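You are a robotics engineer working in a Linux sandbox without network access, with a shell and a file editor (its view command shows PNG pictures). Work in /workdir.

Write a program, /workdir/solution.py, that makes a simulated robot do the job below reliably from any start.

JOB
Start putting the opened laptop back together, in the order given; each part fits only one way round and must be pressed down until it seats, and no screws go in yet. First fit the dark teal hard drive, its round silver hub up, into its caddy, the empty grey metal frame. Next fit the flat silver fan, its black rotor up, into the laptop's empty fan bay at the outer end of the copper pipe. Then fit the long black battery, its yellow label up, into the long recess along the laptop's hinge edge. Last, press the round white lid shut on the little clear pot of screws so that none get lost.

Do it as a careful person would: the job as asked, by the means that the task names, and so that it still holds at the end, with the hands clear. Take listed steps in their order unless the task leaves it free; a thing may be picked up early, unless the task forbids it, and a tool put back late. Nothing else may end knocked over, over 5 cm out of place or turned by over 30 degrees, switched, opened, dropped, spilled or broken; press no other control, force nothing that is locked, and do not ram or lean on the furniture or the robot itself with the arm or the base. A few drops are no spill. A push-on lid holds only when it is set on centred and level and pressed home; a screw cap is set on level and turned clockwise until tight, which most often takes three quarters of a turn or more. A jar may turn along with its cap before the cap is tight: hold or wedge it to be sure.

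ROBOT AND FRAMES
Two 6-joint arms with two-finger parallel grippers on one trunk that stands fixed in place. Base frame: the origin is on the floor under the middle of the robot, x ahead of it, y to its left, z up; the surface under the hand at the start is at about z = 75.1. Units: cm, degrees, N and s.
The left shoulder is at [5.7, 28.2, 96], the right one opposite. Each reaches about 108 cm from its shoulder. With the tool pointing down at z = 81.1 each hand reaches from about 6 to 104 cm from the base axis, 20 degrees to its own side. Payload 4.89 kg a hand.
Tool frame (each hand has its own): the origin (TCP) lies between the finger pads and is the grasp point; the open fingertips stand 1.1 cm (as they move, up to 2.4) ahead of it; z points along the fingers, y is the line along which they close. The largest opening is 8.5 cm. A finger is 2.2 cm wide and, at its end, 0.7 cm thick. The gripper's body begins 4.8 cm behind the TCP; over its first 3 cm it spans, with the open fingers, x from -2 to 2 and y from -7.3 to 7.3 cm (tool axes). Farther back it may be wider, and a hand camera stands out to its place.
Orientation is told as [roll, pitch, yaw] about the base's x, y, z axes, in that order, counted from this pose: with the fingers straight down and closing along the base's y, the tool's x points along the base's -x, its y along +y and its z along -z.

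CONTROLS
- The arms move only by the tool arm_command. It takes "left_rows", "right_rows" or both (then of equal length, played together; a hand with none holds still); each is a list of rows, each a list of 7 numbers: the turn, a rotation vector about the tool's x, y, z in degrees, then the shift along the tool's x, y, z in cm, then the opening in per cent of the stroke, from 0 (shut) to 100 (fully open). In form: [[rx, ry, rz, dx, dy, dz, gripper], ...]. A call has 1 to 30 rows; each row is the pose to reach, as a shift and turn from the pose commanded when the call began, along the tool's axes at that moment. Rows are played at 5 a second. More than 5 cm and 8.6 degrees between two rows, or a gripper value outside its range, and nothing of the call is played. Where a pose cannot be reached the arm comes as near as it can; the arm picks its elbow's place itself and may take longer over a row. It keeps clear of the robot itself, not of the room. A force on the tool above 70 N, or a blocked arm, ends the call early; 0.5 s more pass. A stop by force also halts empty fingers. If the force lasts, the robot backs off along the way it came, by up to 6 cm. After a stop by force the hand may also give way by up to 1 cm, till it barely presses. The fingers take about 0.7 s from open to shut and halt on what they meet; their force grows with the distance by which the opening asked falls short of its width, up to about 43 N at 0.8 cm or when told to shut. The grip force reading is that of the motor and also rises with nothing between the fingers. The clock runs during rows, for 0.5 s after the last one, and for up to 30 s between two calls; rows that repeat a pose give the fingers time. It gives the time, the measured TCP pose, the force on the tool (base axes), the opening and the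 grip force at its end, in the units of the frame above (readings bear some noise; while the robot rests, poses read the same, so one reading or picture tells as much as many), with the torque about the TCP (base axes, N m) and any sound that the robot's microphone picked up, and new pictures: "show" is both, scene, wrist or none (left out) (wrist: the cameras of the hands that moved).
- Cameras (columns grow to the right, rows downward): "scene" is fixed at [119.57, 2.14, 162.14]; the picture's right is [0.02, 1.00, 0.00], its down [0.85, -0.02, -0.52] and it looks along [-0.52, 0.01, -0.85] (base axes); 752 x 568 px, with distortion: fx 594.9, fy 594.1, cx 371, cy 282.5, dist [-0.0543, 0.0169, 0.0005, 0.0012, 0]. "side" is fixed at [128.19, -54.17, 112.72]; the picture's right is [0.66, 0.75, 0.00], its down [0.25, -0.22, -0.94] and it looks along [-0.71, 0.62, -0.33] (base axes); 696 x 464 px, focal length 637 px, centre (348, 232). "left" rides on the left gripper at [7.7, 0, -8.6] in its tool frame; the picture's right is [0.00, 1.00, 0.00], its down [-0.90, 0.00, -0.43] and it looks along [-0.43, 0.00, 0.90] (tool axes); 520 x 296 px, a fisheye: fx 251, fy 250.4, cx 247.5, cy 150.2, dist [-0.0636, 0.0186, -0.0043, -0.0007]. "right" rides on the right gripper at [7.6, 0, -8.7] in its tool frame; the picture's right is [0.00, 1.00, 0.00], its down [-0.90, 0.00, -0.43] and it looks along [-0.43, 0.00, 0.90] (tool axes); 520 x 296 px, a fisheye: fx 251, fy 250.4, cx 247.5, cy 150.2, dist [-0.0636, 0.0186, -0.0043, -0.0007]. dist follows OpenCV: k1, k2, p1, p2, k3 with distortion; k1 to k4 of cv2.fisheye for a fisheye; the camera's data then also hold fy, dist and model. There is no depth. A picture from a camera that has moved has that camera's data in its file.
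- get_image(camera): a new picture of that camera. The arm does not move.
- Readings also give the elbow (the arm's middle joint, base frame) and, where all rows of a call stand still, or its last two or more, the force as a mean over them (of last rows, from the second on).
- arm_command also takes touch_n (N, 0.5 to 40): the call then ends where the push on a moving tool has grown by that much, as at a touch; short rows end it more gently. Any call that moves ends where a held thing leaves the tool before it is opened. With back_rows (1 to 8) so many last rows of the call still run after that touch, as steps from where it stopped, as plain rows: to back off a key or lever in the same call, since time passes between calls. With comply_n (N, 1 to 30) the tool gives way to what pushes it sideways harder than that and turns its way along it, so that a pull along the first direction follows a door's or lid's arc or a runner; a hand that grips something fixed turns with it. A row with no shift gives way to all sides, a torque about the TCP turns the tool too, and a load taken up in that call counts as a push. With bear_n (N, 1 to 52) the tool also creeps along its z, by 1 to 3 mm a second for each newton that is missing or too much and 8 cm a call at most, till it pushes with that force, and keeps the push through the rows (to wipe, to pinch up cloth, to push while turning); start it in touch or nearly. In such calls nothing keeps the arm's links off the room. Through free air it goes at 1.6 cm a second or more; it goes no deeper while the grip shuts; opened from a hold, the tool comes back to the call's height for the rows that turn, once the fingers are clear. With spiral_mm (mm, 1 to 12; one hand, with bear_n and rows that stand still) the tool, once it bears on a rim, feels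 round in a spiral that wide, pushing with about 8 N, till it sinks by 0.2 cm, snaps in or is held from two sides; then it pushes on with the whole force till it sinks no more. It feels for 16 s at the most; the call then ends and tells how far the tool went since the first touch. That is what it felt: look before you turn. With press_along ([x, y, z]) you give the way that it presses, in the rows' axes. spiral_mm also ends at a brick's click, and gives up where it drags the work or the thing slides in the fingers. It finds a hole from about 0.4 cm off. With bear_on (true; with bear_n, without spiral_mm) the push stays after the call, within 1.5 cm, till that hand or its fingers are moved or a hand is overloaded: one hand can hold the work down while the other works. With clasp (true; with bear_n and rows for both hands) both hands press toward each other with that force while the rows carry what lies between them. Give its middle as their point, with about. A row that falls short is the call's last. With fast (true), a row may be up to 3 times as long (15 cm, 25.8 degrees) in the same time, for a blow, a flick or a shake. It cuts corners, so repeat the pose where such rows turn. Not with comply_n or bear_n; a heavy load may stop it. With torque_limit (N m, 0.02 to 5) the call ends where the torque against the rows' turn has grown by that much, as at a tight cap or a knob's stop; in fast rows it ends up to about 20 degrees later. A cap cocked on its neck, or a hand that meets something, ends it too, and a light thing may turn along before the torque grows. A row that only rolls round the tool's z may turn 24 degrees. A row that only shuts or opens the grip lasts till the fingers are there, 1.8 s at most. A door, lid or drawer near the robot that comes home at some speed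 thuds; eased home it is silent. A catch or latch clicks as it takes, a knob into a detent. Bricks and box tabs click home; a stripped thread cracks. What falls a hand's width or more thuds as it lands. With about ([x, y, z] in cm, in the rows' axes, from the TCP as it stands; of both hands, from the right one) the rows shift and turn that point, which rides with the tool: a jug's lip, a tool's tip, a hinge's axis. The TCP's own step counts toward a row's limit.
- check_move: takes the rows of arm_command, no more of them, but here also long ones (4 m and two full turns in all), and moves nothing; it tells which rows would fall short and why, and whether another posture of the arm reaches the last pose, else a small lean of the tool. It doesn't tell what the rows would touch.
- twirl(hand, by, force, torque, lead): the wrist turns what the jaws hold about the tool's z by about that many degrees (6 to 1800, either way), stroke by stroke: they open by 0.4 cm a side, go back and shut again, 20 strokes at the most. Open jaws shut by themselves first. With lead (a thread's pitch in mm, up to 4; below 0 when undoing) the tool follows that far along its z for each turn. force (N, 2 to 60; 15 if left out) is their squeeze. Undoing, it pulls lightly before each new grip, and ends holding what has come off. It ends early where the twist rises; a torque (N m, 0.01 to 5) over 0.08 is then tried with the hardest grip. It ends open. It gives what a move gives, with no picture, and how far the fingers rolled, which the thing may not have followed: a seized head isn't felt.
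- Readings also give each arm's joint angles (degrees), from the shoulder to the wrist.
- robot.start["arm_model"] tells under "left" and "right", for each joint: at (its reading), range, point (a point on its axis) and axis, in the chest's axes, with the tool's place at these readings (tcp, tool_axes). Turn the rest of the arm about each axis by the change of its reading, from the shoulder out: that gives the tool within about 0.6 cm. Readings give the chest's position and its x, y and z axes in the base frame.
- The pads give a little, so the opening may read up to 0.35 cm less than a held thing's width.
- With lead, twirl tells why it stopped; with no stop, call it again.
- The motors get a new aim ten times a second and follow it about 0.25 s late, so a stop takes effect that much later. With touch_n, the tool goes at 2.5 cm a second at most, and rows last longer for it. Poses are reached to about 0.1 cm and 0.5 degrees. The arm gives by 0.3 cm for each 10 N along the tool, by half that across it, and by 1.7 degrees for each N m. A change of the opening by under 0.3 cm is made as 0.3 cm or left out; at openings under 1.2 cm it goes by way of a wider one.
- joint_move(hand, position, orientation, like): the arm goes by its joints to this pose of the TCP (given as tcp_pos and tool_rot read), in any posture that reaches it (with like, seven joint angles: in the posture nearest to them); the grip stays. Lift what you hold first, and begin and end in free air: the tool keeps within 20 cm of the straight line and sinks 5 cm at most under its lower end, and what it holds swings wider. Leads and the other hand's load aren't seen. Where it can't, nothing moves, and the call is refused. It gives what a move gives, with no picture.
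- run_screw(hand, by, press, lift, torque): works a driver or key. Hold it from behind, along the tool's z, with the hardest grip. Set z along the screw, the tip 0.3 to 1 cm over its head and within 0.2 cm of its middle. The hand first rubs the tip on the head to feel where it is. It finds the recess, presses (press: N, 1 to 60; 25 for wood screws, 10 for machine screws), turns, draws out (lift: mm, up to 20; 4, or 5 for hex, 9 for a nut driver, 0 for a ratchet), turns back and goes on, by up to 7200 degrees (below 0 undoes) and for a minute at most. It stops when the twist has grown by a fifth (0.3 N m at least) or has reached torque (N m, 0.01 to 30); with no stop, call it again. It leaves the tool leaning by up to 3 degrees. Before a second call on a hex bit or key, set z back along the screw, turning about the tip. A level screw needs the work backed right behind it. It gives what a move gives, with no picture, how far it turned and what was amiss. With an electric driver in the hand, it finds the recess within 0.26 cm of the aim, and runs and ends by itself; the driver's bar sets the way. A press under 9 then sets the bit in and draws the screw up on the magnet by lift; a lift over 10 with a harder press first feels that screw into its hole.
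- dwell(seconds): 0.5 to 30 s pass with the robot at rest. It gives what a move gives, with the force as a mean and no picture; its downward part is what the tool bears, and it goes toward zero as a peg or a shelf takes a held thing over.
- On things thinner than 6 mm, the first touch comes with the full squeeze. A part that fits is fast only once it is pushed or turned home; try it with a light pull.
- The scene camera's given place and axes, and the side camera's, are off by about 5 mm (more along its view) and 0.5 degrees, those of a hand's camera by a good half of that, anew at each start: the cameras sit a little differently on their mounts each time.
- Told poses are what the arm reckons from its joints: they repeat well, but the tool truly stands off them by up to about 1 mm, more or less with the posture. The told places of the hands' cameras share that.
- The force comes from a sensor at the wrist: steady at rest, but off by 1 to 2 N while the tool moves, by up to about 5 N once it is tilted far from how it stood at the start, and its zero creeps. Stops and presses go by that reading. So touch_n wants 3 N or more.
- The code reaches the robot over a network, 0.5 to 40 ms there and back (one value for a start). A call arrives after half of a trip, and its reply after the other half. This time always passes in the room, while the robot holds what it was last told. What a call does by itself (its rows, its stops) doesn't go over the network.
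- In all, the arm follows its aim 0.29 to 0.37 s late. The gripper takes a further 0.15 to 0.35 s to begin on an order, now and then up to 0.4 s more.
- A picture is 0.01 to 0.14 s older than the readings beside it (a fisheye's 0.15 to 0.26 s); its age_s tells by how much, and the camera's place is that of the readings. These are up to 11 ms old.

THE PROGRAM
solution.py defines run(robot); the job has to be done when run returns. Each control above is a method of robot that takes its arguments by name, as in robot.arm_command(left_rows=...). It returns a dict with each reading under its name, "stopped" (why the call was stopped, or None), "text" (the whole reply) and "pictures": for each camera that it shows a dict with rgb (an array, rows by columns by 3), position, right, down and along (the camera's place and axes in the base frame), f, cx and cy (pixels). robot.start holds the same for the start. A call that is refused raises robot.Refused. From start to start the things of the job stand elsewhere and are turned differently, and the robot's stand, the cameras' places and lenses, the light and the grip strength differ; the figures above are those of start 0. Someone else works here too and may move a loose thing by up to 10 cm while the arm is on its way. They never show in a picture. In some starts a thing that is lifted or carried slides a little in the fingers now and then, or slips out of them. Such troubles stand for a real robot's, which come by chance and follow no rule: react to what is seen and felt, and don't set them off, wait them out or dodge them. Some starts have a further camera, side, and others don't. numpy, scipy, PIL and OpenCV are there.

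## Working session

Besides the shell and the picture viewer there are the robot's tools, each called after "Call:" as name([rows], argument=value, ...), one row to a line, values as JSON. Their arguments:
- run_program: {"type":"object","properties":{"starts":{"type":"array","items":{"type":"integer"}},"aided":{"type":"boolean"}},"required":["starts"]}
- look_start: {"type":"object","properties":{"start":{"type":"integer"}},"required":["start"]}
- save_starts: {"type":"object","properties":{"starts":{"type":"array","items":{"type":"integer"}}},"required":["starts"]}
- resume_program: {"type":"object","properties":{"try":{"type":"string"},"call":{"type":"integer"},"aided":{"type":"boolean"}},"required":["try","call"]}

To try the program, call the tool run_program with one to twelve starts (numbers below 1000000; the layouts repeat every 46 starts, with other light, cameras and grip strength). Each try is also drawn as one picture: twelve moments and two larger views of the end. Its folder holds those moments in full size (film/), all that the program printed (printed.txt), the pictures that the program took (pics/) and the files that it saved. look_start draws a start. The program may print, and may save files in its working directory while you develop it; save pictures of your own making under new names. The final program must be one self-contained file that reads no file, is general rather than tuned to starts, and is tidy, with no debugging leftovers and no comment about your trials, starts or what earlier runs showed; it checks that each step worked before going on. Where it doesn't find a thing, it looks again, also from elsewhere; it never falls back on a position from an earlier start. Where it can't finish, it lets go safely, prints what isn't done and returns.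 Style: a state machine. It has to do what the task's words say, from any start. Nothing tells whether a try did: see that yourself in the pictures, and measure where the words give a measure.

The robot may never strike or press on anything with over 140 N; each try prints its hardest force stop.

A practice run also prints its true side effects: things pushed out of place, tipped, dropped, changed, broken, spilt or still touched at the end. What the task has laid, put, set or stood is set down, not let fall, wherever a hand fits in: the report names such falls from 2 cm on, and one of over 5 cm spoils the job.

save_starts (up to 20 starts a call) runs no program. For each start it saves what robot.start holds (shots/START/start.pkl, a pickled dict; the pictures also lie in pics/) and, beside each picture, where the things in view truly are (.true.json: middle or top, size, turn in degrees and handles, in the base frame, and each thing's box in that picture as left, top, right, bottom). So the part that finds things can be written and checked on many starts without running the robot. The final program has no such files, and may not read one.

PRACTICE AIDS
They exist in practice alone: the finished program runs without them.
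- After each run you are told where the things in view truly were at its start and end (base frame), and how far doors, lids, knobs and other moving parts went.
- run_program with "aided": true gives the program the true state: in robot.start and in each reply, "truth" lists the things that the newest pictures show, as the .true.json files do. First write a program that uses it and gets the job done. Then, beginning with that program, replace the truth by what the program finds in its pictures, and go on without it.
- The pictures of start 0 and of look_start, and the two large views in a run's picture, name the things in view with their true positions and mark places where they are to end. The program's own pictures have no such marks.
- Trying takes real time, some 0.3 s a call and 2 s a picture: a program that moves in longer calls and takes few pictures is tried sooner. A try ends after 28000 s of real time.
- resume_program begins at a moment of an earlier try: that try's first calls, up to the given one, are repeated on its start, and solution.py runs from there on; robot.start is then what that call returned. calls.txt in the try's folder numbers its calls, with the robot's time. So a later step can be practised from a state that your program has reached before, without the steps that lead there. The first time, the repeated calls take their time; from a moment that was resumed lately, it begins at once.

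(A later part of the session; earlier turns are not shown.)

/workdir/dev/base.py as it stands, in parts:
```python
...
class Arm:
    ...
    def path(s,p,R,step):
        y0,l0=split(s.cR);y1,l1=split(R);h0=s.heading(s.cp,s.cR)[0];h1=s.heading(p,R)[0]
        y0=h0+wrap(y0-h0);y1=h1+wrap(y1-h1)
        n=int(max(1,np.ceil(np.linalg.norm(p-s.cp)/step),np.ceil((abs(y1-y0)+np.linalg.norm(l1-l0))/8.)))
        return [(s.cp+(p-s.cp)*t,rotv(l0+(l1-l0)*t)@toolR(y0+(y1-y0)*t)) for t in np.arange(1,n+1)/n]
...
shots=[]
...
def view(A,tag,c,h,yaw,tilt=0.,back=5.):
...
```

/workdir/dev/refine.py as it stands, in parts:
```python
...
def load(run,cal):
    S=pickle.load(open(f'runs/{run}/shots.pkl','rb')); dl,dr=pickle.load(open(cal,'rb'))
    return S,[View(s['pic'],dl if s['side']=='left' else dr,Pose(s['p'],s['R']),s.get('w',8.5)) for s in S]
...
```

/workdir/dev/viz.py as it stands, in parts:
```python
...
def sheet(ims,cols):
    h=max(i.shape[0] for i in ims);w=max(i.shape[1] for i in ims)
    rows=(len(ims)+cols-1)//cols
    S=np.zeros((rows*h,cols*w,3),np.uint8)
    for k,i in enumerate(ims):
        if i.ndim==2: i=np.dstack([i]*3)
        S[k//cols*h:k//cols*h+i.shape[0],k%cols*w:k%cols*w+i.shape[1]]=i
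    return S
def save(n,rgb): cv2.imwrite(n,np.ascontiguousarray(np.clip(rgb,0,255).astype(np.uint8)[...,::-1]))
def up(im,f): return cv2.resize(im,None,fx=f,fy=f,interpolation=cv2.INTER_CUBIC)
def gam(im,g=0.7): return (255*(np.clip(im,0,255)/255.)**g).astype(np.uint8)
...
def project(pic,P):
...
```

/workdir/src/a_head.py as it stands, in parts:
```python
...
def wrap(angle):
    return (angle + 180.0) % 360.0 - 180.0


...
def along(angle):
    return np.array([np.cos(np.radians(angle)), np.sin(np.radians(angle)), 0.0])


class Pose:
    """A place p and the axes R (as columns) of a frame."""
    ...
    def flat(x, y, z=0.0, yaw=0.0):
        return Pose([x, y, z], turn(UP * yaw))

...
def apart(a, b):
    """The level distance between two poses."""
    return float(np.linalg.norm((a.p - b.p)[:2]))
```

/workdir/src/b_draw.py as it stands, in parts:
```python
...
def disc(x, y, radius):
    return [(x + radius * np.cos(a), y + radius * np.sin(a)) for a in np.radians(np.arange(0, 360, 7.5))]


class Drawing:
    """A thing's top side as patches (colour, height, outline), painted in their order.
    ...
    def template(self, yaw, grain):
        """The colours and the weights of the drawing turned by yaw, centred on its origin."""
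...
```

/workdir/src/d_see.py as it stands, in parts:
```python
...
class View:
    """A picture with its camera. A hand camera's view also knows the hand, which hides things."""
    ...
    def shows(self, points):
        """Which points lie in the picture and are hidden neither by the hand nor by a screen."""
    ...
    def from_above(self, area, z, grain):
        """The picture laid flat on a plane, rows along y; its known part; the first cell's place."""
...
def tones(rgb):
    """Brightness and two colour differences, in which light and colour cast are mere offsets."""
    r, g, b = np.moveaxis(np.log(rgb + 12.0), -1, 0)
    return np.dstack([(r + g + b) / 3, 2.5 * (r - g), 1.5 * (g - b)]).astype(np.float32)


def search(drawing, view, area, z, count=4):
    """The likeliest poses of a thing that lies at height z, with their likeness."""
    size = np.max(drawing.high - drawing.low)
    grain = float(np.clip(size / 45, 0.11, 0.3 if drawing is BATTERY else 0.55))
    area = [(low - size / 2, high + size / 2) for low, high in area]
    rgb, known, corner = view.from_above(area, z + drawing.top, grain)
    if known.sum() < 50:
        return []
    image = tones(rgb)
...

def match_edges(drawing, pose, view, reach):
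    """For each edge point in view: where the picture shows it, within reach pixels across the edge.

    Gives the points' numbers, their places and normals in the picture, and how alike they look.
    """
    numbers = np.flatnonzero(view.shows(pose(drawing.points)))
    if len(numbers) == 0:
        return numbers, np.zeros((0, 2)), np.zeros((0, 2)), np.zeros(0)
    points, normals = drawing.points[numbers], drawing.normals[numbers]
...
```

View /workdir/start0/pics/000_scene.png

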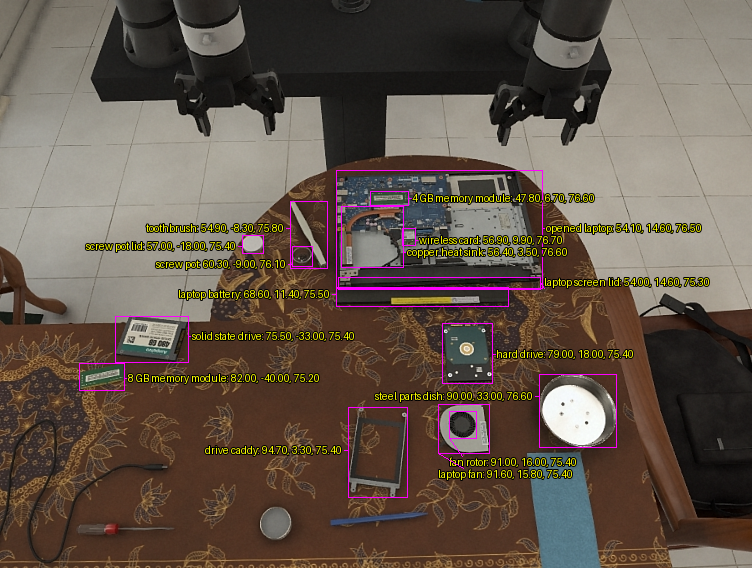

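```bash
cd /workdir && cat > src/c_models.py <<'EOF'


# Each drawing has its origin on the thing's underside; the laptop's is on the table under it.
DRIVE = Drawing("hard drive", 0.7, [
    (DARK, None, box(-5, 5, -3.5, 3.5)),
    (GOLD, None, box(-5, -4.55, -2.05, 2.25)),
    (TEAL, 0.66, [(-4.52, -3.3), (1.24, -3.31), (2.19, -2.4), (2.2, 2.82), (1.59, 3.31), (-4.52, 3.3)]),
    (PALE, 0.67, disc(-0.4, 0, 1.12)), (GOLD, None, disc(-0.4, 0, 0.97)), (PALE, None, disc(-0.4, 0, 0.45)),
    *[(STEEL, 0.7, disc(x, y, 0.31)) for x in (-3.6, 4.06) for y in (-3.085, 3.085)],
    (PALE, 0.69, box(-2.54, -1.97, -2.33, -1.28)), (PALE, 0.6, box(2.8, 3.61, 1.17, 2.02)),
    *[(PALE, 0.6, disc(x, y, 0.19)) for x, y in ((2.61, 0.49), (4.21, 0.99), (3.61, -2.01))]])

CADDY = Drawing("caddy", 0.5, [
    (DARK, None, box(-5, 4.8, -3.55, 3.55)),
    (CLOTH, 0.06, box(-4.2, 3.61, -2.78, 2.8)),
    (GREY, None, box(4.1, 4.8, -3.55, 3.55)),
    (STEEL, 0.47, box(4.75, 4.86, -3.5, 3.5)),
    (STEEL, 0.52, box(4.8, 5.8, 2.49, 3.16)), (STEEL, 0.52, box(4.8, 5.8, -3.14, -2.45)),
    (STEEL, 0.49, disc(5.85, 2.82, 0.33)), (STEEL, 0.49, disc(5.85, -2.82, 0.33)),
    (STEEL, 0.86, box(-6.05, 4.9, 3.56, 3.66)), (STEEL, 0.86, box(-6.05, 4.9, -3.63, -3.53)),
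    (STEEL, 0.87, disc(-6.02, 3.32, 0.31)), (STEEL, 0.87, disc(-6.02, -3.25, 0.31)),
    *[(DARK, None, disc(x, y, 0.12)) for x, y in ((5.85, 2.82), (5.85, -2.82), (-6.02, 3.32), (-6.02, -3.25))]],
    pitch=0.25)

FAN = Drawing("fan", 0.7, [
    (PALE, 0.71, [(-3.47, -3.1), (0.44, -3.0), (1.61, -2.72), (2.32, -2.26), (2.86, -1.63), (3.17, -0.84),
                  (3.35, 0.23), (3.19, 1.29), (2.79, 2.36), (2.16, 3.19), (1.32, 3.8), (0.61, 4.04),
                  (-0.71, 4.21), (-3.49, 4.06)]),
    (WHITE, None, box(-3.6, -2.65, -0.4, 3.2)),
    (BLACK, 0.68, disc(-0.02, -0.02, 1.99)), (DARK, None, disc(0, 0, 1.15))])

BATTERY = Drawing("battery", 1.0, [
    (DARK, None, [(-14.35, -1.15), (-5.2, -1.15), (-5.2, -1.7), (14.35, -1.55), (14.35, 1.7), (-14.35, 1.7)]),
    (YELLOW, 0.98, box(-5.14, 4.84, -1.63, -0.43)), (WHITE, 0.98, box(4.84, 9.59, -1.63, -0.43))])

POT = Drawing("pot", 1.65, [
    (STEEL, 1.65, disc(0, 0, 1.66)), (CLOTH, 1.65, disc(0, 0, 1.56)), (DARK, None, disc(0, 0, 0.9))], True, 0.15)

LID = Drawing("lid", 0.7, [(WHITE, 0.68, disc(0, 0, 1.86))], True, 0.15)

LAPTOP = Drawing("laptop", 1.4, [
    (DARK, None, box(-17.45, 17.45, -12.3, 12.2)),
    (PALE, None, box(-16.7, 17, -3.8, 8.65)), (PALE, None, box(-15, -3.6, -11.6, -3.7)),
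    (BLUE, None, box(-3, 17.3, -12, 1)),
    (DARK, 1.04, box(-12.57, -5.64, -10.52, -4.99)), (DARK, 1.03, box(-14.34, -13.33, -10.91, -7.74)),
    (DARK, None, box(-2, 0.4, 6.1, 8.3)), (DARK, None, box(2.7, 6.6, 6.15, 8.3)), (DARK, None, box(6, 8.2, 1.2, 3)),
    (DARK, 1.1, box(9.8, 13.65, 8.59, 9.6)),
    (WHITE, 1.55, box(-1.54, 0.41, 6.86, 7.73)),
    (GREEN, None, box(3.65, 5.85, 1, 3.9)), (WHITE, 1.66, box(3.65, 5.85, 1.6, 3.25)),
    (STEEL, 1.43, [(14.01, 9.25), (17.1, 9.36), (17.06, 11.39), (15.42, 11.38), (15.3, 10.52), (14.06, 10.41)]),
    (DARK, 1.46, disc(14.52, 9.92, 0.19)), (DARK, 1.46, disc(16.18, 9.93, 0.19)),
    (GREY, 1.47, [(-17.52, 9.83), (-14.38, 9.76), (-14.45, 10.36), (-15.83, 10.41), (-15.88, 11.28), (-17.52, 11.22)]),
    (STEEL, None, box(15.9, 16.9, 1.2, 8.3)),
    (COPPER, None, [(5.75, -3.25), (11.14, -3.19), (12.77, -2.8), (14.14, -2.13), (15.18, -1.11), (15.73, 0.03),
                    (15.95, 1.24), (15.9, 4.78), (14.95, 4.78), (14.95, 0.6), (14.2, -0.9), (13.28, -1.63),
                    (11.98, -2.17), (10.56, -2.37), (5.73, -2.59)]),
    (DARK, 2.03, box(14.88, 15.91, 1.42, 1.99)), (WHITE, 2.05, box(14.95, 15.9, 4.76, 8.43)),
    (YELLOW, 1.85, box(16.06, 17.41, 0.36, 1.06)),
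    *[(WHITE, 1.7, disc(x, y, 0.29)) for x, y in ((10.54, -0.22), (11.24, -0.23), (11.93, -0.49), (11.84, -1.25))],
    (WHITE, 1.56, box(9.62, 10.2, 0, 1.03)),
    (GREEN, None, box(4.3, 11.2, -7.65, -5)), (WHITE, 1.66, box(5.19, 10.52, -6.86, -5.75)),
    (WHITE, 1.56, box(13.77, 15.38, -5.1, -4.37)), (WHITE, 1.73, box(15.86, 17.37, -4.67, -3.07)),
    (WHITE, 1.74, box(15.38, 17.41, -8.56, -7.35)), (WHITE, 1.51, box(1.89, 3.15, -11.35, -10)),
    (GREY, 1.02, box(-5.37, -3.8, 5.65, 6.29)), (GREY, 1.02, box(-5.37, -3.81, -0.06, 0.59))], pitch=0.25)
EOF
cat > dev/vis.py <<'EOF'
import sys,pickle,json,time,glob; sys.path.insert(0,'/workdir/dev')
for f in ('a_head','b_draw','c_models','d_see'): exec(open(f'/workdir/src/{f}.py').read())
import viz
def truths(k):
    T={}
    for f in glob.glob(f'/workdir/shots/{k}/pics/*.true.json'):
        for t in json.load(open(f))['things']: T[t['name']]=t
    P={}
    def add(d,n,dy=0):
        if n in T: P[d.name]=Pose.flat(*T[n]['centre'][:2],75.1,T[n].get('yaw',0)+dy)
    add(DRIVE,'hard drive');add(CADDY,'drive caddy');add(BATTERY,'laptop battery',180);add(POT,'screw pot');add(LID,'screw pot lid');add(LAPTOP,'opened laptop',180)
    if 'fan rotor' in T: P['fan']=Pose.flat(*T['fan rotor']['centre'][:2],75.1,T.get('laptop fan',{}).get('yaw',-90))
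    elif 'hard drive' in P: P['fan']=Pose.flat(*(P['hard drive'].p+[12,-2,0]),-90)
    return P
def overlay(view,d,pose,f=2,col=(255,0,255),im=None):
    if im is None: im=np.ascontiguousarray(viz.up(viz.gam(view.rgb),f))
    P=pose(d.points); px=view.project(P); sh=view.shows(P)
    for (u,v),s in zip(px,sh):
        u,v=int(round((u+.5)*f-.5)),int(round((v+.5)*f-.5))
        if 0<=u<im.shape[1] and 0<=v<im.shape[0]: im[v,u]=col if s else (0,128,255)
    return im
EOF
cat > dev/t_search.py <<'EOF'
exec(open('/workdir/dev/vis.py').read())
cam=sys.argv[1]
AREA=[(30,112),(-45,45)]
for k in range(int(sys.argv[2]),46,int(sys.argv[3])):
    S=pickle.load(open(f'shots/{k}/start.pkl','rb')); T=truths(k)
    if cam not in S['pictures']: continue
    v=View(S['pictures'][cam]); out=[]
    for d in (DRIVE,CADDY,FAN,BATTERY,POT,LID,LAPTOP):
        t0=time.time(); F=search(d,v,AREA,75.1); dt=time.time()-t0
        t=T.get(d.name)
        if t is None: out.append('%s ?'%d.name[:4]); continue
        good=[i for i,(l,p) in enumerate(F) if apart(p,t)<2.5]
        bad=max([l for i,(l,p) in enumerate(F) if i not in good] or [0])
        if good:
            l,p=F[good[0]]; out.append('%s %s%.2f/%.2f %.1f %4.0f'%(d.name[:3],'!' if good[0] else ' ',l,bad,apart(p,t),0 if d.round else wrap(p.yaw-t.yaw)))
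        else: out.append('%s MISS /%.2f        '%(d.name[:3],bad))
        if k<1: out[-1]+=' (%.1fs)'%dt
    print('%2d'%k,' | '.join(out),flush=True)
EOF
(python dev/t_search.py scene 0 2 > tmp/a.txt & python dev/t_search.py scene 1 2 > tmp/b.txt; wait); sort -n tmp/a.txt tmp/b.txt
```

```text
 0 har  0.71/0.54 0.9    0 (3.1s) | cad  0.84/0.53 1.1    2 (2.5s) | fan  0.88/0.36 0.8    0 (4.9s) | bat  0.77/0.37 1.1    2 (4.2s) | pot MISS /0.45         (0.4s) | lid  0.83/0.67 1.1    0 (0.3s) | lap  0.75/0.35 1.3   -1 (0.9s)
 1 har  0.80/0.51 0.6    0 | cad  0.78/0.49 0.7    3 | fan  0.85/0.41 0.4    0 | bat  0.83/0.41 0.7    2 | pot MISS /0.38         | lid  0.85/0.64 0.8    0 | lap  0.65/0.38 1.0   -1
 2 har  0.72/0.54 0.2    0 | cad  0.75/0.50 0.2    2 | fan  0.89/0.35 0.3    0 | bat  0.79/0.41 0.2    2 | pot MISS /0.45         | lid  0.75/0.52 0.5    0 | lap  0.65/0.39 0.2   -1
 3 har  0.73/0.55 0.4    0 | cad  0.81/0.48 0.5   -2 | fan  0.87/0.36 0.5    0 | bat  0.79/0.40 0.4    2 | pot MISS /0.46         | lid  0.82/0.64 0.6    0 | lap  0.64/0.38 0.3   -1
 4 har  0.75/0.54 0.2    0 | cad  0.83/0.54 0.3    0 | fan  0.90/0.36 0.2    0 | bat  0.80/0.38 0.4    2 | pot MISS /0.45         | lid  0.79/0.69 0.5    0 | lap  0.64/0.36 0.3   -1
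 5 har  0.73/0.42 0.1    0 | cad  0.71/0.48 0.6    1 | fan  0.86/0.35 0.1    0 | bat  0.77/0.37 0.4    2 | pot MISS /0.46         | lid  0.75/0.47 0.9    0 | lap  0.61/0.38 0.7   -1
 6 har  0.61/0.41 0.2    0 | cad  0.86/0.50 0.5    0 | fan  0.87/0.33 0.4    0 | bat  0.78/0.38 0.3    2 | pot MISS /0.45         | lid  0.79/0.49 0.6    0 | lap  0.64/0.36 0.5   -1
 7 har  0.74/0.54 0.2    0 | cad  0.80/0.52 0.2   -2 | fan  0.88/0.37 0.1    0 | bat  0.77/0.37 0.1    2 | pot MISS /0.44         | lid  0.69/0.53 0.3    0 | lap  0.63/0.40 0.2   -1
 8 har  0.75/0.57 0.7    0 | cad  0.74/0.52 0.8    0 | fan  0.88/0.38 0.7    0 | bat  0.79/0.40 0.7    2 | pot MISS /0.45         | lid MISS /0.62         | lap  0.57/0.39 0.8   -1
 9 har  0.74/0.54 0.5    0 | cad  0.79/0.52 0.3    0 | fan  0.85/0.52 0.3    0 | bat  0.80/0.41 0.7    2 | pot MISS /0.39         | lid  0.84/0.63 0.2    0 | lap  0.59/0.40 0.6   -1
10 har  0.81/0.57 2.2    0 | cad  0.80/0.60 2.0    0 | fan  0.89/0.39 1.9    0 | bat  0.79/0.40 2.3    2 | pot MISS /0.40         | lid  0.84/0.65 2.4    0 | lap MISS /0.63        
11 har  0.72/0.57 1.4    0 | cad  0.81/0.49 1.1   -2 | fan  0.88/0.41 1.2    0 | bat  0.78/0.38 1.6    2 | pot MISS /0.41         | lid MISS /0.66         | lap  0.63/0.41 1.5   -1
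12 har  0.72/0.40 1.3    0 | cad  0.75/0.50 1.2   -3 | fan  0.86/0.37 1.0    0 | batt ? | pot MISS /0.38         | lid  0.74/0.48 1.7    0 | lap  0.62/0.38 1.6   -1
13 har  0.77/0.42 1.0    0 | cad  0.64/0.48 1.3   -0 | fan  0.90/0.43 0.9    0 | bat  0.79/0.40 1.2    2 | pot MISS /0.41         | lid  0.75/0.66 1.0    0 | lap  0.65/0.38 1.4   -1
14 har  0.72/0.58 0.6    0 | cad  0.86/0.55 0.1    1 | fan  0.87/0.40 0.4    0 | bat  0.77/0.40 0.5    2 | pot MISS /0.46         | lid  0.85/0.72 0.5    0 | lap  0.64/0.36 0.9   -1
15 har  0.76/0.55 0.8    0 | cad  0.79/0.52 0.6   -0 | fan  0.88/0.42 0.8    0 | bat  0.79/0.39 0.7    2 | pot MISS /0.39         | lid  0.78/0.50 0.1    0 | lap  0.62/0.36 0.5   -1
16 har  0.77/0.46 0.3    0 | cad  0.74/0.55 0.2   -4 | fan  0.87/0.35 0.2    0 | bat  0.76/0.37 0.2    2 | pot MISS /0.45         | lid  0.76/0.49 0.1    0 | lap  0.63/0.38 0.3   -1
17 har  0.67/0.54 1.0    0 | cad  0.78/0.51 1.0    3 | fan  0.89/0.36 0.8    0 | bat  0.78/0.38 1.1    2 | pot MISS /0.45         | lid  0.81/0.64 1.2    0 | lap  0.62/0.35 1.5   -1
18 har  0.86/0.61 0.6    0 | cad  0.74/0.53 0.3   -2 | fan  0.88/0.37 0.6    0 | bat  0.78/0.40 0.4    2 | pot MISS /0.39         | lid !0.66/0.67 0.5    0 | lap !0.40/0.43 0.6   -1
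19 har  0.86/0.42 0.4    0 | cad  0.76/0.51 0.6   -1 | fan  0.89/0.37 0.3    0 | bat  0.80/0.40 0.7    2 | pot MISS /0.43         | lid !0.67/0.69 0.9    0 | lap  0.63/0.40 0.9   -1
20 har  0.84/0.48 0.6    0 | cad  0.65/0.50 0.9   -3 | fan  0.85/0.36 0.4    0 | bat  0.74/0.39 0.2    2 | pot MISS /0.36         | lid  0.66/0.57 0.3    0 | lap  0.59/0.40 0.3   -1
21 har  0.88/0.63 0.2    0 | cad  0.78/0.48 0.4   -3 | fan  0.89/0.46 0.2    0 | bat  0.78/0.40 0.2    2 | pot MISS /0.42         | lid  0.71/0.68 0.5    0 | lap  0.67/0.38 0.2   -1
22 har  0.78/0.57 0.2    0 | cad  0.66/0.51 0.2   -2 | fan  0.88/0.42 0.2    0 | bat  0.80/0.39 0.3    2 | pot MISS /0.43         | lid ? | lap  0.64/0.34 0.5   -1
23 har  0.78/0.57 1.4    0 | cad  0.79/0.52 1.3   -1 | fan  0.87/0.42 1.5    0 | bat  0.80/0.38 1.4    2 | pot MISS /0.38         | lid  0.85/0.69 1.2    0 | lap  0.60/0.36 1.3   -1
24 har  0.71/0.42 0.8    0 | cad  0.72/0.49 0.7   -2 | fan  0.88/0.34 0.6    0 | bat  0.79/0.40 0.9    2 | pot MISS /0.46         | lid  0.75/0.48 0.9    0 | lap  0.65/0.39 1.1   -1
25 har  0.74/0.54 0.5    0 | cad  0.74/0.47 0.4    3 | fan  0.84/0.40 0.5    0 | bat  0.77/0.37 0.2    2 | pot MISS /0.37         | lid  0.80/0.47 0.5    0 | lap  0.58/0.43 0.3   -1
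26 har  0.84/0.62 1.0    0 | cad  0.77/0.54 1.4    2 | fan  0.88/0.41 1.1    0 | bat  0.82/0.41 1.1   -2 | pot !0.37/0.39 1.1    0 | lid  0.83/0.67 1.1    0 | lap  0.49/0.38 0.6   -1
27 har  0.78/0.49 0.6    0 | cad  0.75/0.51 0.4   -2 | fan  0.89/0.37 0.5    0 | bat  0.78/0.38 0.5    2 | pot MISS /0.43         | lid  0.76/0.68 0.4    0 | lap  0.66/0.37 1.0   -1
28 har  0.78/0.41 0.9    0 | cad  0.76/0.51 1.1    0 | fan  0.87/0.38 0.6    0 | bat  0.76/0.39 1.4    2 | pot MISS /0.36         | lid  0.69/0.47 1.9    0 | lap  0.57/0.38 2.0   -1
29 har  0.76/0.58 1.4    0 | cad  0.74/0.49 1.1    2 | fan  0.85/0.36 1.2    0 | bat  0.80/0.40 1.2    2 | pot MISS /0.41         | lid ? | lap  0.62/0.45 1.6   -1
30 har  0.79/0.56 0.6    0 | cad  0.84/0.49 0.8    1 | fan  0.88/0.47 0.6    0 | bat  0.78/0.40 0.5    2 | pot MISS /0.44         | lid  0.77/0.69 0.9    0 | lap  0.65/0.38 0.7   -1
31 har  0.84/0.59 0.4    0 | cad  0.76/0.49 0.7    2 | fan  0.89/0.37 0.4    0 | bat  0.79/0.39 0.4    2 | pot MISS /0.42         | lid  0.72/0.63 0.8    0 | lap  0.65/0.35 0.6   -1
32 har  0.69/0.54 0.4    0 | cad  0.75/0.53 0.5    2 | fan  0.86/0.36 0.5    0 | bat  0.74/0.36 0.4    2 | pot MISS /0.45         | lid  0.75/0.62 0.7    0 | lap  0.63/0.38 0.2   -1
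33 har  0.77/0.57 1.2    0 | cad  0.79/0.51 1.2    3 | fan  0.87/0.45 1.3    0 | bat  0.82/0.37 1.3    2 | pot MISS /0.44         | lid  0.83/0.65 1.4    0 | lap  0.64/0.35 1.2   -1
34 har  0.77/0.43 1.0    0 | cad  0.78/0.48 1.5    2 | fan  0.86/0.36 0.9    0 | bat  0.76/0.35 1.2    2 | pot MISS /0.46         | lid  0.70/0.54 1.8    0 | lap  0.58/0.34 1.6   -1
35 har  0.73/0.55 1.6    0 | cad  0.71/0.50 1.9    2 | fan  0.88/0.36 1.5    0 | bat  0.81/0.41 1.8    2 | pot MISS /0.48         | lid  0.78/0.68 1.8    0 | lap  0.64/0.33 1.6   -1
36 har  0.75/0.54 0.9    0 | cad  0.70/0.55 0.7   -4 | fan  0.85/0.38 0.7    0 | bat  0.77/0.41 1.1    2 | pot MISS /0.45         | lid  0.81/0.59 1.0    0 | lap  0.64/0.35 1.5   -1
37 har  0.70/0.50 0.7    0 | cad  0.69/0.50 0.7   -4 | fan  0.89/0.37 0.7    0 | bat  0.80/0.40 0.8    2 | pot MISS /0.45         | lid  0.79/0.66 0.7    0 | lap  0.64/0.35 0.8    4
38 har  0.86/0.44 1.2    0 | cad  0.82/0.52 1.6    0 | fan  0.89/0.46 1.1    0 | bat  0.81/0.40 1.3    2 | pot MISS /0.46         | lid  0.77/0.66 2.1    0 | lap  0.67/0.34 1.5   -1
39 har  0.70/0.54 0.5    0 | cad  0.71/0.48 0.1    2 | fan  0.87/0.35 0.5    0 | bat  0.79/0.38 0.5    2 | pot MISS /0.38         | lid  0.78/0.56 0.4    0 | lap  0.64/0.37 0.3   -1
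40 har  0.72/0.54 1.1    0 | cad  0.73/0.51 1.6   -2 | fan  0.88/0.37 0.8    0 | bat  0.79/0.39 1.3    2 | pot !0.34/0.45 1.7    0 | lid  0.81/0.61 1.8    0 | lap  0.62/0.37 1.5   -1
41 har  0.71/0.56 1.0    0 | cad  0.72/0.49 1.0    4 | fan  0.87/0.37 1.0    0 | bat  0.78/0.37 0.9    2 | pot MISS /0.44         | lid  0.82/0.62 1.0    0 | lap  0.62/0.40 0.9   -1
42 har  0.79/0.56 0.5    0 | cad  0.81/0.48 0.4   -2 | fan  0.86/0.42 0.4    0 | bat  0.76/0.38 0.5    2 | pot MISS /0.44         | lid  0.75/0.61 0.4    0 | lap  0.59/0.39 1.0   -1
43 har  0.64/0.53 1.1    0 | cad  0.81/0.48 0.8    0 | fan  0.88/0.38 0.9    0 | bat  0.80/0.38 1.4    2 | pot MISS /0.39         | lid  0.85/0.48 1.2    0 | lap  0.62/0.36 1.3   -1
44 har  0.86/0.41 0.1    0 | cad  0.76/0.49 0.5   -2 | fan  0.85/0.37 0.4    0 | bat  0.76/0.41 0.2    2 | pot MISS /0.36         | lid  0.65/0.64 0.1    0 | lap  0.60/0.43 0.5   -1
45 har  0.88/0.66 0.4    0 | cad  0.70/0.48 0.4    2 | fan  0.86/0.43 0.6    0 | bat  0.80/0.40 0.5    2 | pot MISS /0.38         | lid  0.64/0.52 0.4    0 | lap  0.68/0.40 0.6   -4
```

```bash
cd /workdir
cat > tmp/t.py <<'EOF'
exec(open('/workdir/dev/vis.py').read())
ims=[]
for k in range(0,46,3):
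    S=pickle.load(open(f'shots/{k}/start.pkl','rb')); T=truths(k)
    if 'pot' not in T: continue
    v=View(S['pictures']['scene'])
    u,w=v.project(T['pot'].p+[0,-3,1]).astype(int)
    ims.append(viz.lab(viz.up(v.rgb[max(w-35,0):w+35,max(u-55,0):u+45].astype(np.uint8),3.5),k))
viz.save('tmp/a.png',viz.sheet(ims,4))
S=pickle.load(open('runs/007_start8/shots.pkl','rb'))
ims=[viz.lab(S[i]['pic']['rgb'].copy(),i) for i in range(47,56)]
viz.save('tmp/b.png',viz.sheet(ims,3))
EOF
python tmp/t.py
```

```text
(no output)
```

View /workdir/tmp/a.png

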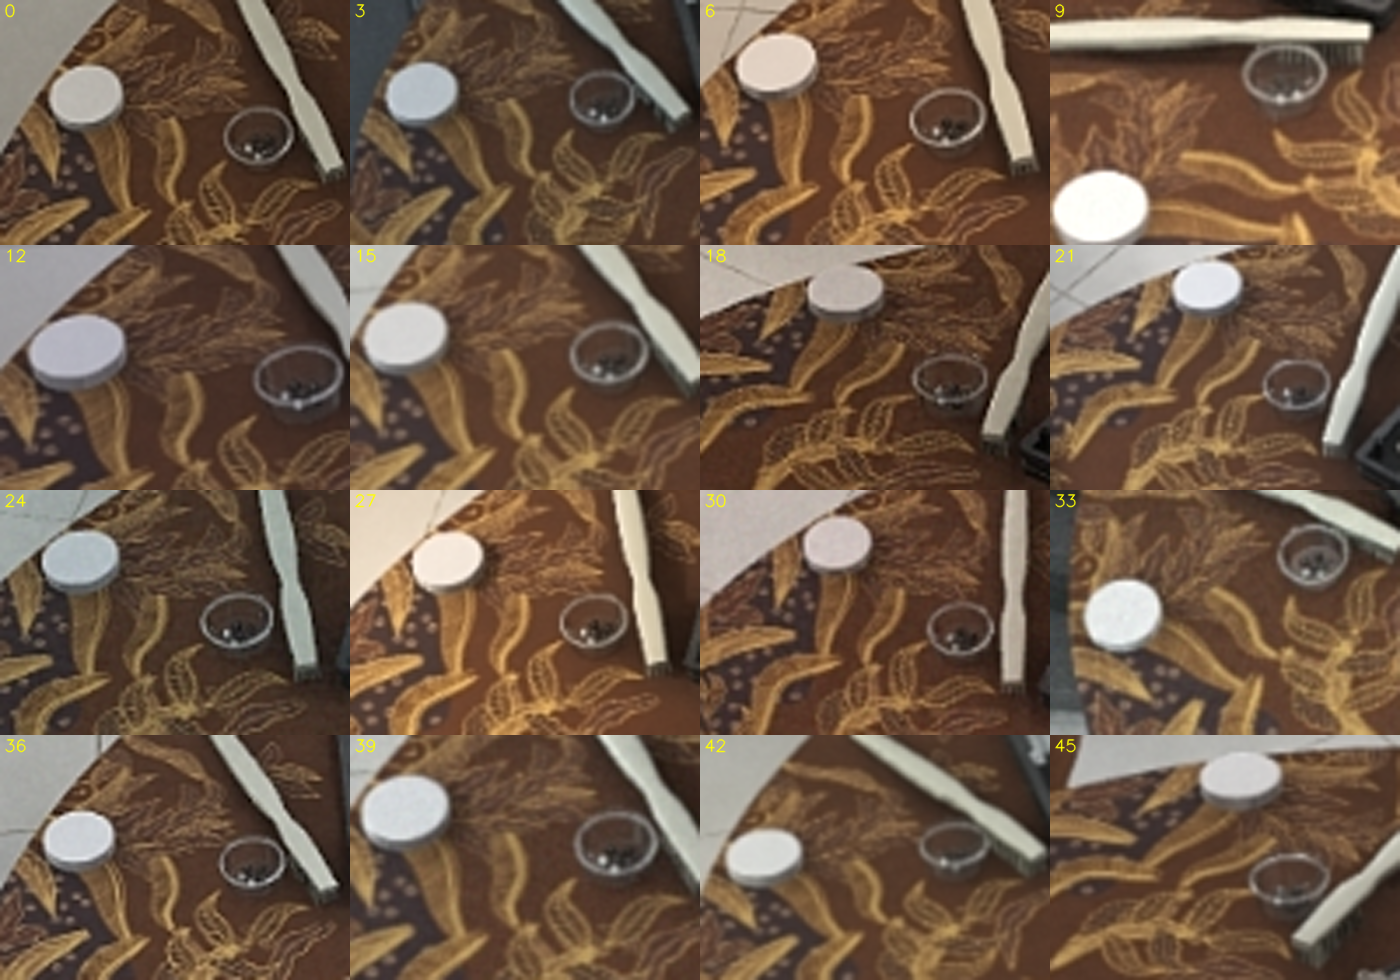

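View /workdir/tmp/b.png

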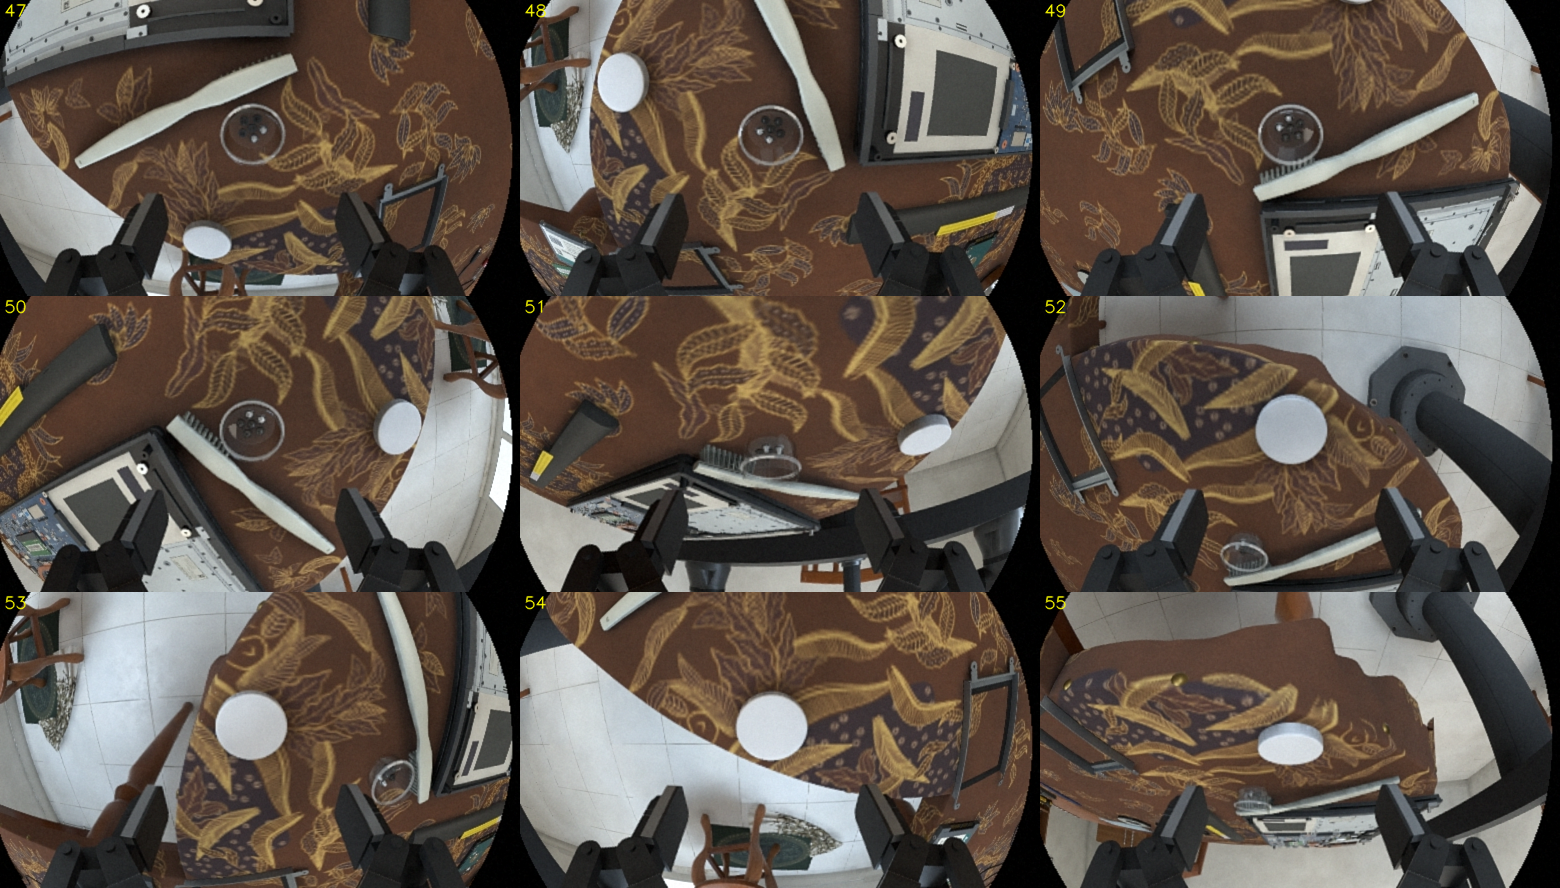

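```bash
cd /workdir && python - <<'EOF'
s=open('src/d_see.py').read()
a=s.index('def search('); b=s.index('def match_edges(')
new='''def likeness_of_pattern(drawing, rgb, known, grain):
    """For each cell of a flat picture: how well the drawing matches there, and at which yaw."""
    image = tones(rgb)
    image = (image - np.median(image[known], 0)) * known[..., None]
    energy = (image ** 2).sum(2)
    best, best_yaw = np.zeros(known.shape, np.float32), np.zeros(known.shape)

    def summed(layer, kernel):
        return cv2.filter2D(layer, -1, kernel, borderType=cv2.BORDER_CONSTANT)

    for yaw in np.arange(-180, 180, 5 if drawing is BATTERY else 7.5):
        colours, weight, _ = drawing.template(yaw, grain)
        weight /= weight.sum()
        pattern = tones(colours)
        pattern -= np.tensordot(weight, pattern, 2)
        spread = np.sum(weight[..., None] * pattern ** 2)
        match = sum(summed(image[..., c], weight * pattern[..., c]) for c in range(3))
        variance = summed(energy, weight) - (summed(image, weight) ** 2).sum(2)
        likeness = match / np.sqrt(spread * (np.maximum(variance, 0) + 0.1 * spread))
        best_yaw[likeness > best] = yaw
        best = np.maximum(best, likeness)
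    return best, best_yaw


def likeness_of_circle(drawing, rgb, known, grain):
    """The same for the lid, a pale disc, and for the pot, of which only the pale rim shows."""
    blue = np.log(rgb[..., 2] + 12.0)
    blue[~known] = np.median(blue[known])
    size, votes = blue.shape[::-1], np.zeros(blue.shape, np.float32)

    def at(radius, angle):
        shift = np.c_[np.eye(2), -along(angle)[:2] * radius / grain]
        return cv2.warpAffine(blue, shift, size, borderMode=cv2.BORDER_REPLICATE)

    angles = np.arange(0, 360, 15)
    for angle in angles:
        if drawing is POT:
            contrast = (at(1.61, angle) - np.maximum(at(1.3, angle), at(1.92, angle))) / 0.2
        else:
            inner = at(1.6, angle)
            contrast = (inner - at(2.1, angle) - 2 * np.abs(inner - at(0.7, angle))) / 0.4
        votes += np.clip(contrast, -0.3, 1)
    return votes / len(angles), np.zeros(blue.shape)


def search(drawing, view, area, z, count=3):
    """The likeliest poses of a thing that lies at height z, with their likeness."""
    size = np.max(drawing.high - drawing.low)
    grain = 0.1 if drawing.round else float(np.clip(size / 40, 0.2, 0.35 if drawing is BATTERY else 0.6))
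    area = [(low - size / 2, high + size / 2) for low, high in area]
    rgb, known, corner = view.from_above(area, z + drawing.top, grain)
    if known.sum() < 50:
        return []
    best, yaws = (likeness_of_circle if drawing.round else likeness_of_pattern)(drawing, rgb, known, grain)
    found = []
    for _ in range(count):
        _, likeness, _, (column, row) = cv2.minMaxLoc(best)
        if likeness < 0.3:
            break
        found.append((likeness, Pose.flat(corner[0] + column * grain, corner[1] + row * grain, z, yaws[row, column])))
        cv2.circle(best, (column, row), int(max(2.0, size / 4) / grain), 0, -1)
    return found


'''
open('src/d_see.py','w').write(s[:a]+new+s[b:])
EOF
sed -i 's/for d in (DRIVE,CADDY,FAN,BATTERY,POT,LID,LAPTOP):/for d in [globals()[n] for n in sys.argv[4].split(",")]:/; s/<2.5\]/<3]/' dev/t_search.py
(python dev/t_search.py scene 0 1 POT,LID > tmp/a.txt & python dev/t_search.py right 0 1 POT,LID > tmp/b.txt; wait); paste tmp/a.txt tmp/b.txt
```

```text
 0 pot  0.95/0.46 1.0    0 (0.6s) | lid  1.00/0.53 1.0    0 (0.5s)	 0 pot  1.00/0.34 0.2    0 (0.6s) | lid  1.00/0.45 0.3    0 (0.5s)
 1 pot  0.81/0.41 0.7    0 | lid  1.00/0.60 0.9    0	 1 pot  0.89/0.35 0.4    0 | lid  1.00/0.52 0.4    0
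 2 pot  0.98/0.40 0.5    0 | lid  0.98/0.45 0.6    0	 2 pot  0.78/0.00 0.4    0 | lid  1.00/0.42 0.5    0
 3 pot  0.78/0.41 0.6    0 | lid  1.00/0.51 0.8    0	 3 pot  0.93/0.38 0.3    0 | lid  1.00/0.52 0.3    0
 4 pot  0.94/0.44 0.4    0 | lid  1.00/0.55 0.4    0	 4 pot  0.82/0.00 0.7    0 | lid  1.00/0.42 0.6    0
 5 pot  0.91/0.38 0.6    0 | lid  0.98/0.46 0.9    0	 5 pot  0.63/0.00 0.4    0 | lid  1.00/0.48 0.4    0
 6 pot  1.00/0.47 0.5    0 | lid  1.00/0.53 0.7    0	 6 pot  1.00/0.34 0.1    0 | lid  1.00/0.41 0.2    0
 7 pot  0.92/0.45 0.2    0 | lid  0.89/0.43 0.4    0	 7 pot  0.89/0.38 0.2    0 | lid  1.00/0.59 0.3    0
 8 pot  0.86/0.41 0.7    0 | lid MISS /0.51        	 8 pot MISS /0.35         | lid MISS /0.39        
 9 pot  0.82/0.33 0.3    0 | lid  1.00/0.51 0.2    0	 9 pot  0.98/0.00 0.3    0 | lid  1.00/0.51 0.4    0
10 pot  0.74/0.39 2.3    0 | lid  1.00/0.58 2.2    0	10 pot  0.64/0.00 0.4    0 | lid  1.00/0.37 0.7    0
11 pot  0.88/0.48 1.4    0 | lid MISS /0.55        	11 pot MISS /0.31         | lid MISS /0.44        
12 pot  0.92/0.35 1.6    0 | lid  0.99/0.44 1.7    0	12 pot  0.97/0.33 0.2    0 | lid  1.00/0.39 0.4    0
13 pot  0.96/0.39 1.0    0 | lid  0.97/0.67 1.0    0	13 pot  0.98/0.33 0.2    0 | lid  1.00/0.47 0.4    0
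14 pot  0.95/0.48 0.5    0 | lid  1.00/0.53 0.5    0	14 pot  0.70/0.00 0.2    0 | lid  1.00/0.43 0.3    0
15 pot  0.90/0.37 0.3    0 | lid  1.00/0.46 0.3    0	15 pot  0.55/0.00 0.2    0 | lid  1.00/0.47 0.2    0
16 pot  1.00/0.48 0.2    0 | lid  1.00/0.47 0.2    0	16 pot  0.90/0.30 0.3    0 | lid  1.00/0.42 0.4    0
17 pot  0.93/0.38 1.2    0 | lid  1.00/0.53 1.1    0	17 pot  0.78/0.00 0.5    0 | lid  1.00/0.42 0.7    0
18 pot  0.93/0.52 0.4    0 | lid  0.82/0.66 0.5    0	18 pot  1.00/0.33 0.4    0 | lid  0.57/0.54 0.4    0
19 pot  0.97/0.41 0.8    0 | lid  0.86/0.64 0.8    0	19 pot  0.96/0.00 0.5    0 | lid  1.00/0.54 0.8    0
20 pot  0.66/0.33 0.4    0 | lid  0.88/0.49 0.3    0	20 pot  0.98/0.36 0.2    0 | lid  1.00/0.43 0.4    0
21 pot  0.96/0.39 0.5    0 | lid  0.92/0.57 0.6    0	21 pot  0.88/0.35 0.1    0 | lid  1.00/0.44 0.4    0
22 pot  0.96/0.50 0.3    0 | lid ?	22 pot  0.32/0.00 0.4    0 | lid ?
23 pot  0.71/0.43 1.2    0 | lid  1.00/0.60 1.4    0	23 pot  0.99/0.40 0.4    0 | lid  1.00/0.68 0.6    0
24 pot  1.00/0.46 0.9    0 | lid  0.99/0.44 0.9    0	24 pot  1.00/0.42 0.3    0 | lid  1.00/0.45 0.4    0
25 pot  0.92/0.46 0.4    0 | lid  1.00/0.44 0.6    0	25 pot  1.00/0.35 0.4    0 | lid  1.00/0.69 0.4    0
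26 pot  0.97/0.43 1.0    0 | lid  1.00/0.50 1.2    0	26 pot  0.77/0.00 0.5    0 | lid  1.00/0.42 0.4    0
27 pot  0.95/0.46 0.5    0 | lid  0.99/0.59 0.4    0	27 pot  0.97/0.34 0.4    0 | lid  1.00/0.44 0.7    0
28 pot  0.81/0.32 1.7    0 | lid  0.89/0.43 1.8    0	28 pot  0.99/0.32 0.5    0 | lid  1.00/0.45 0.6    0
29 pot  0.71/0.35 1.1    0 | lid ?	29 pot MISS /0.00         | lid ?
30 pot  0.96/0.42 0.8    0 | lid  1.00/0.55 0.8    0	30 pot  0.77/0.32 0.3    0 | lid  1.00/0.55 0.4    0
31 pot  0.98/0.43 0.7    0 | lid  0.92/0.45 0.8    0	31 pot  0.65/0.00 0.2    0 | lid  1.00/0.37 0.4    0
32 pot  0.94/0.47 0.7    0 | lid  1.00/0.48 0.8    0	32 pot  0.92/0.00 0.7    0 | lid  1.00/0.58 0.9    0
33 pot  0.80/0.38 1.5    0 | lid  1.00/0.53 1.4    0	33 pot  0.73/0.00 0.4    0 | lid  1.00/0.41 0.1    0
34 pot  0.84/0.36 1.7    0 | lid  0.93/0.43 1.8    0	34 pot  0.64/0.30 0.3    0 | lid MISS /0.40        
35 pot  0.89/0.36 1.7    0 | lid  1.00/0.60 1.8    0	35 pot  0.69/0.34 1.2    0 | lid  1.00/0.41 1.2    0
36 pot  0.97/0.48 1.0    0 | lid  1.00/0.44 0.9    0	36 pot  0.94/0.32 0.2    0 | lid  1.00/0.67 0.2    0
37 pot  0.97/0.38 0.7    0 | lid  1.00/0.51 0.7    0	37 pot  1.00/0.34 0.4    0 | lid  1.00/0.58 0.4    0
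38 pot  0.93/0.33 1.9    0 | lid  0.95/0.49 2.0    0	38 pot  0.95/0.00 0.4    0 | lid  1.00/0.56 0.4    0
39 pot  0.95/0.46 0.4    0 | lid  1.00/0.55 0.5    0	39 pot  0.56/0.00 0.2    0 | lid  1.00/0.54 0.2    0
40 pot  0.95/0.46 1.6    0 | lid  1.00/0.47 1.7    0	40 pot  0.71/0.00 0.6    0 | lid  1.00/0.42 0.7    0
41 pot  0.86/0.47 1.1    0 | lid  1.00/0.51 1.0    0	41 pot  0.78/0.00 0.3    0 | lid  0.57/0.43 0.4    0
42 pot  0.69/0.37 0.6    0 | lid  0.97/0.46 0.3    0	42 pot  0.82/0.00 0.5    0 | lid  1.00/0.59 0.7    0
43 pot  0.91/0.44 1.1    0 | lid  1.00/0.44 1.4    0	43 pot  0.98/0.40 0.4    0 | lid  1.00/0.44 0.6    0
44 pot  0.88/0.49 0.2    0 | lid  0.86/0.52 0.1    0	44 pot  0.78/0.00 0.3    0 | lid  1.00/0.41 0.1    0
45 pot  0.96/0.35 0.3    0 | lid  0.81/0.44 0.5    0	45 pot  0.96/0.30 0.4    0 | lid  1.00/0.50 0.4    0
```

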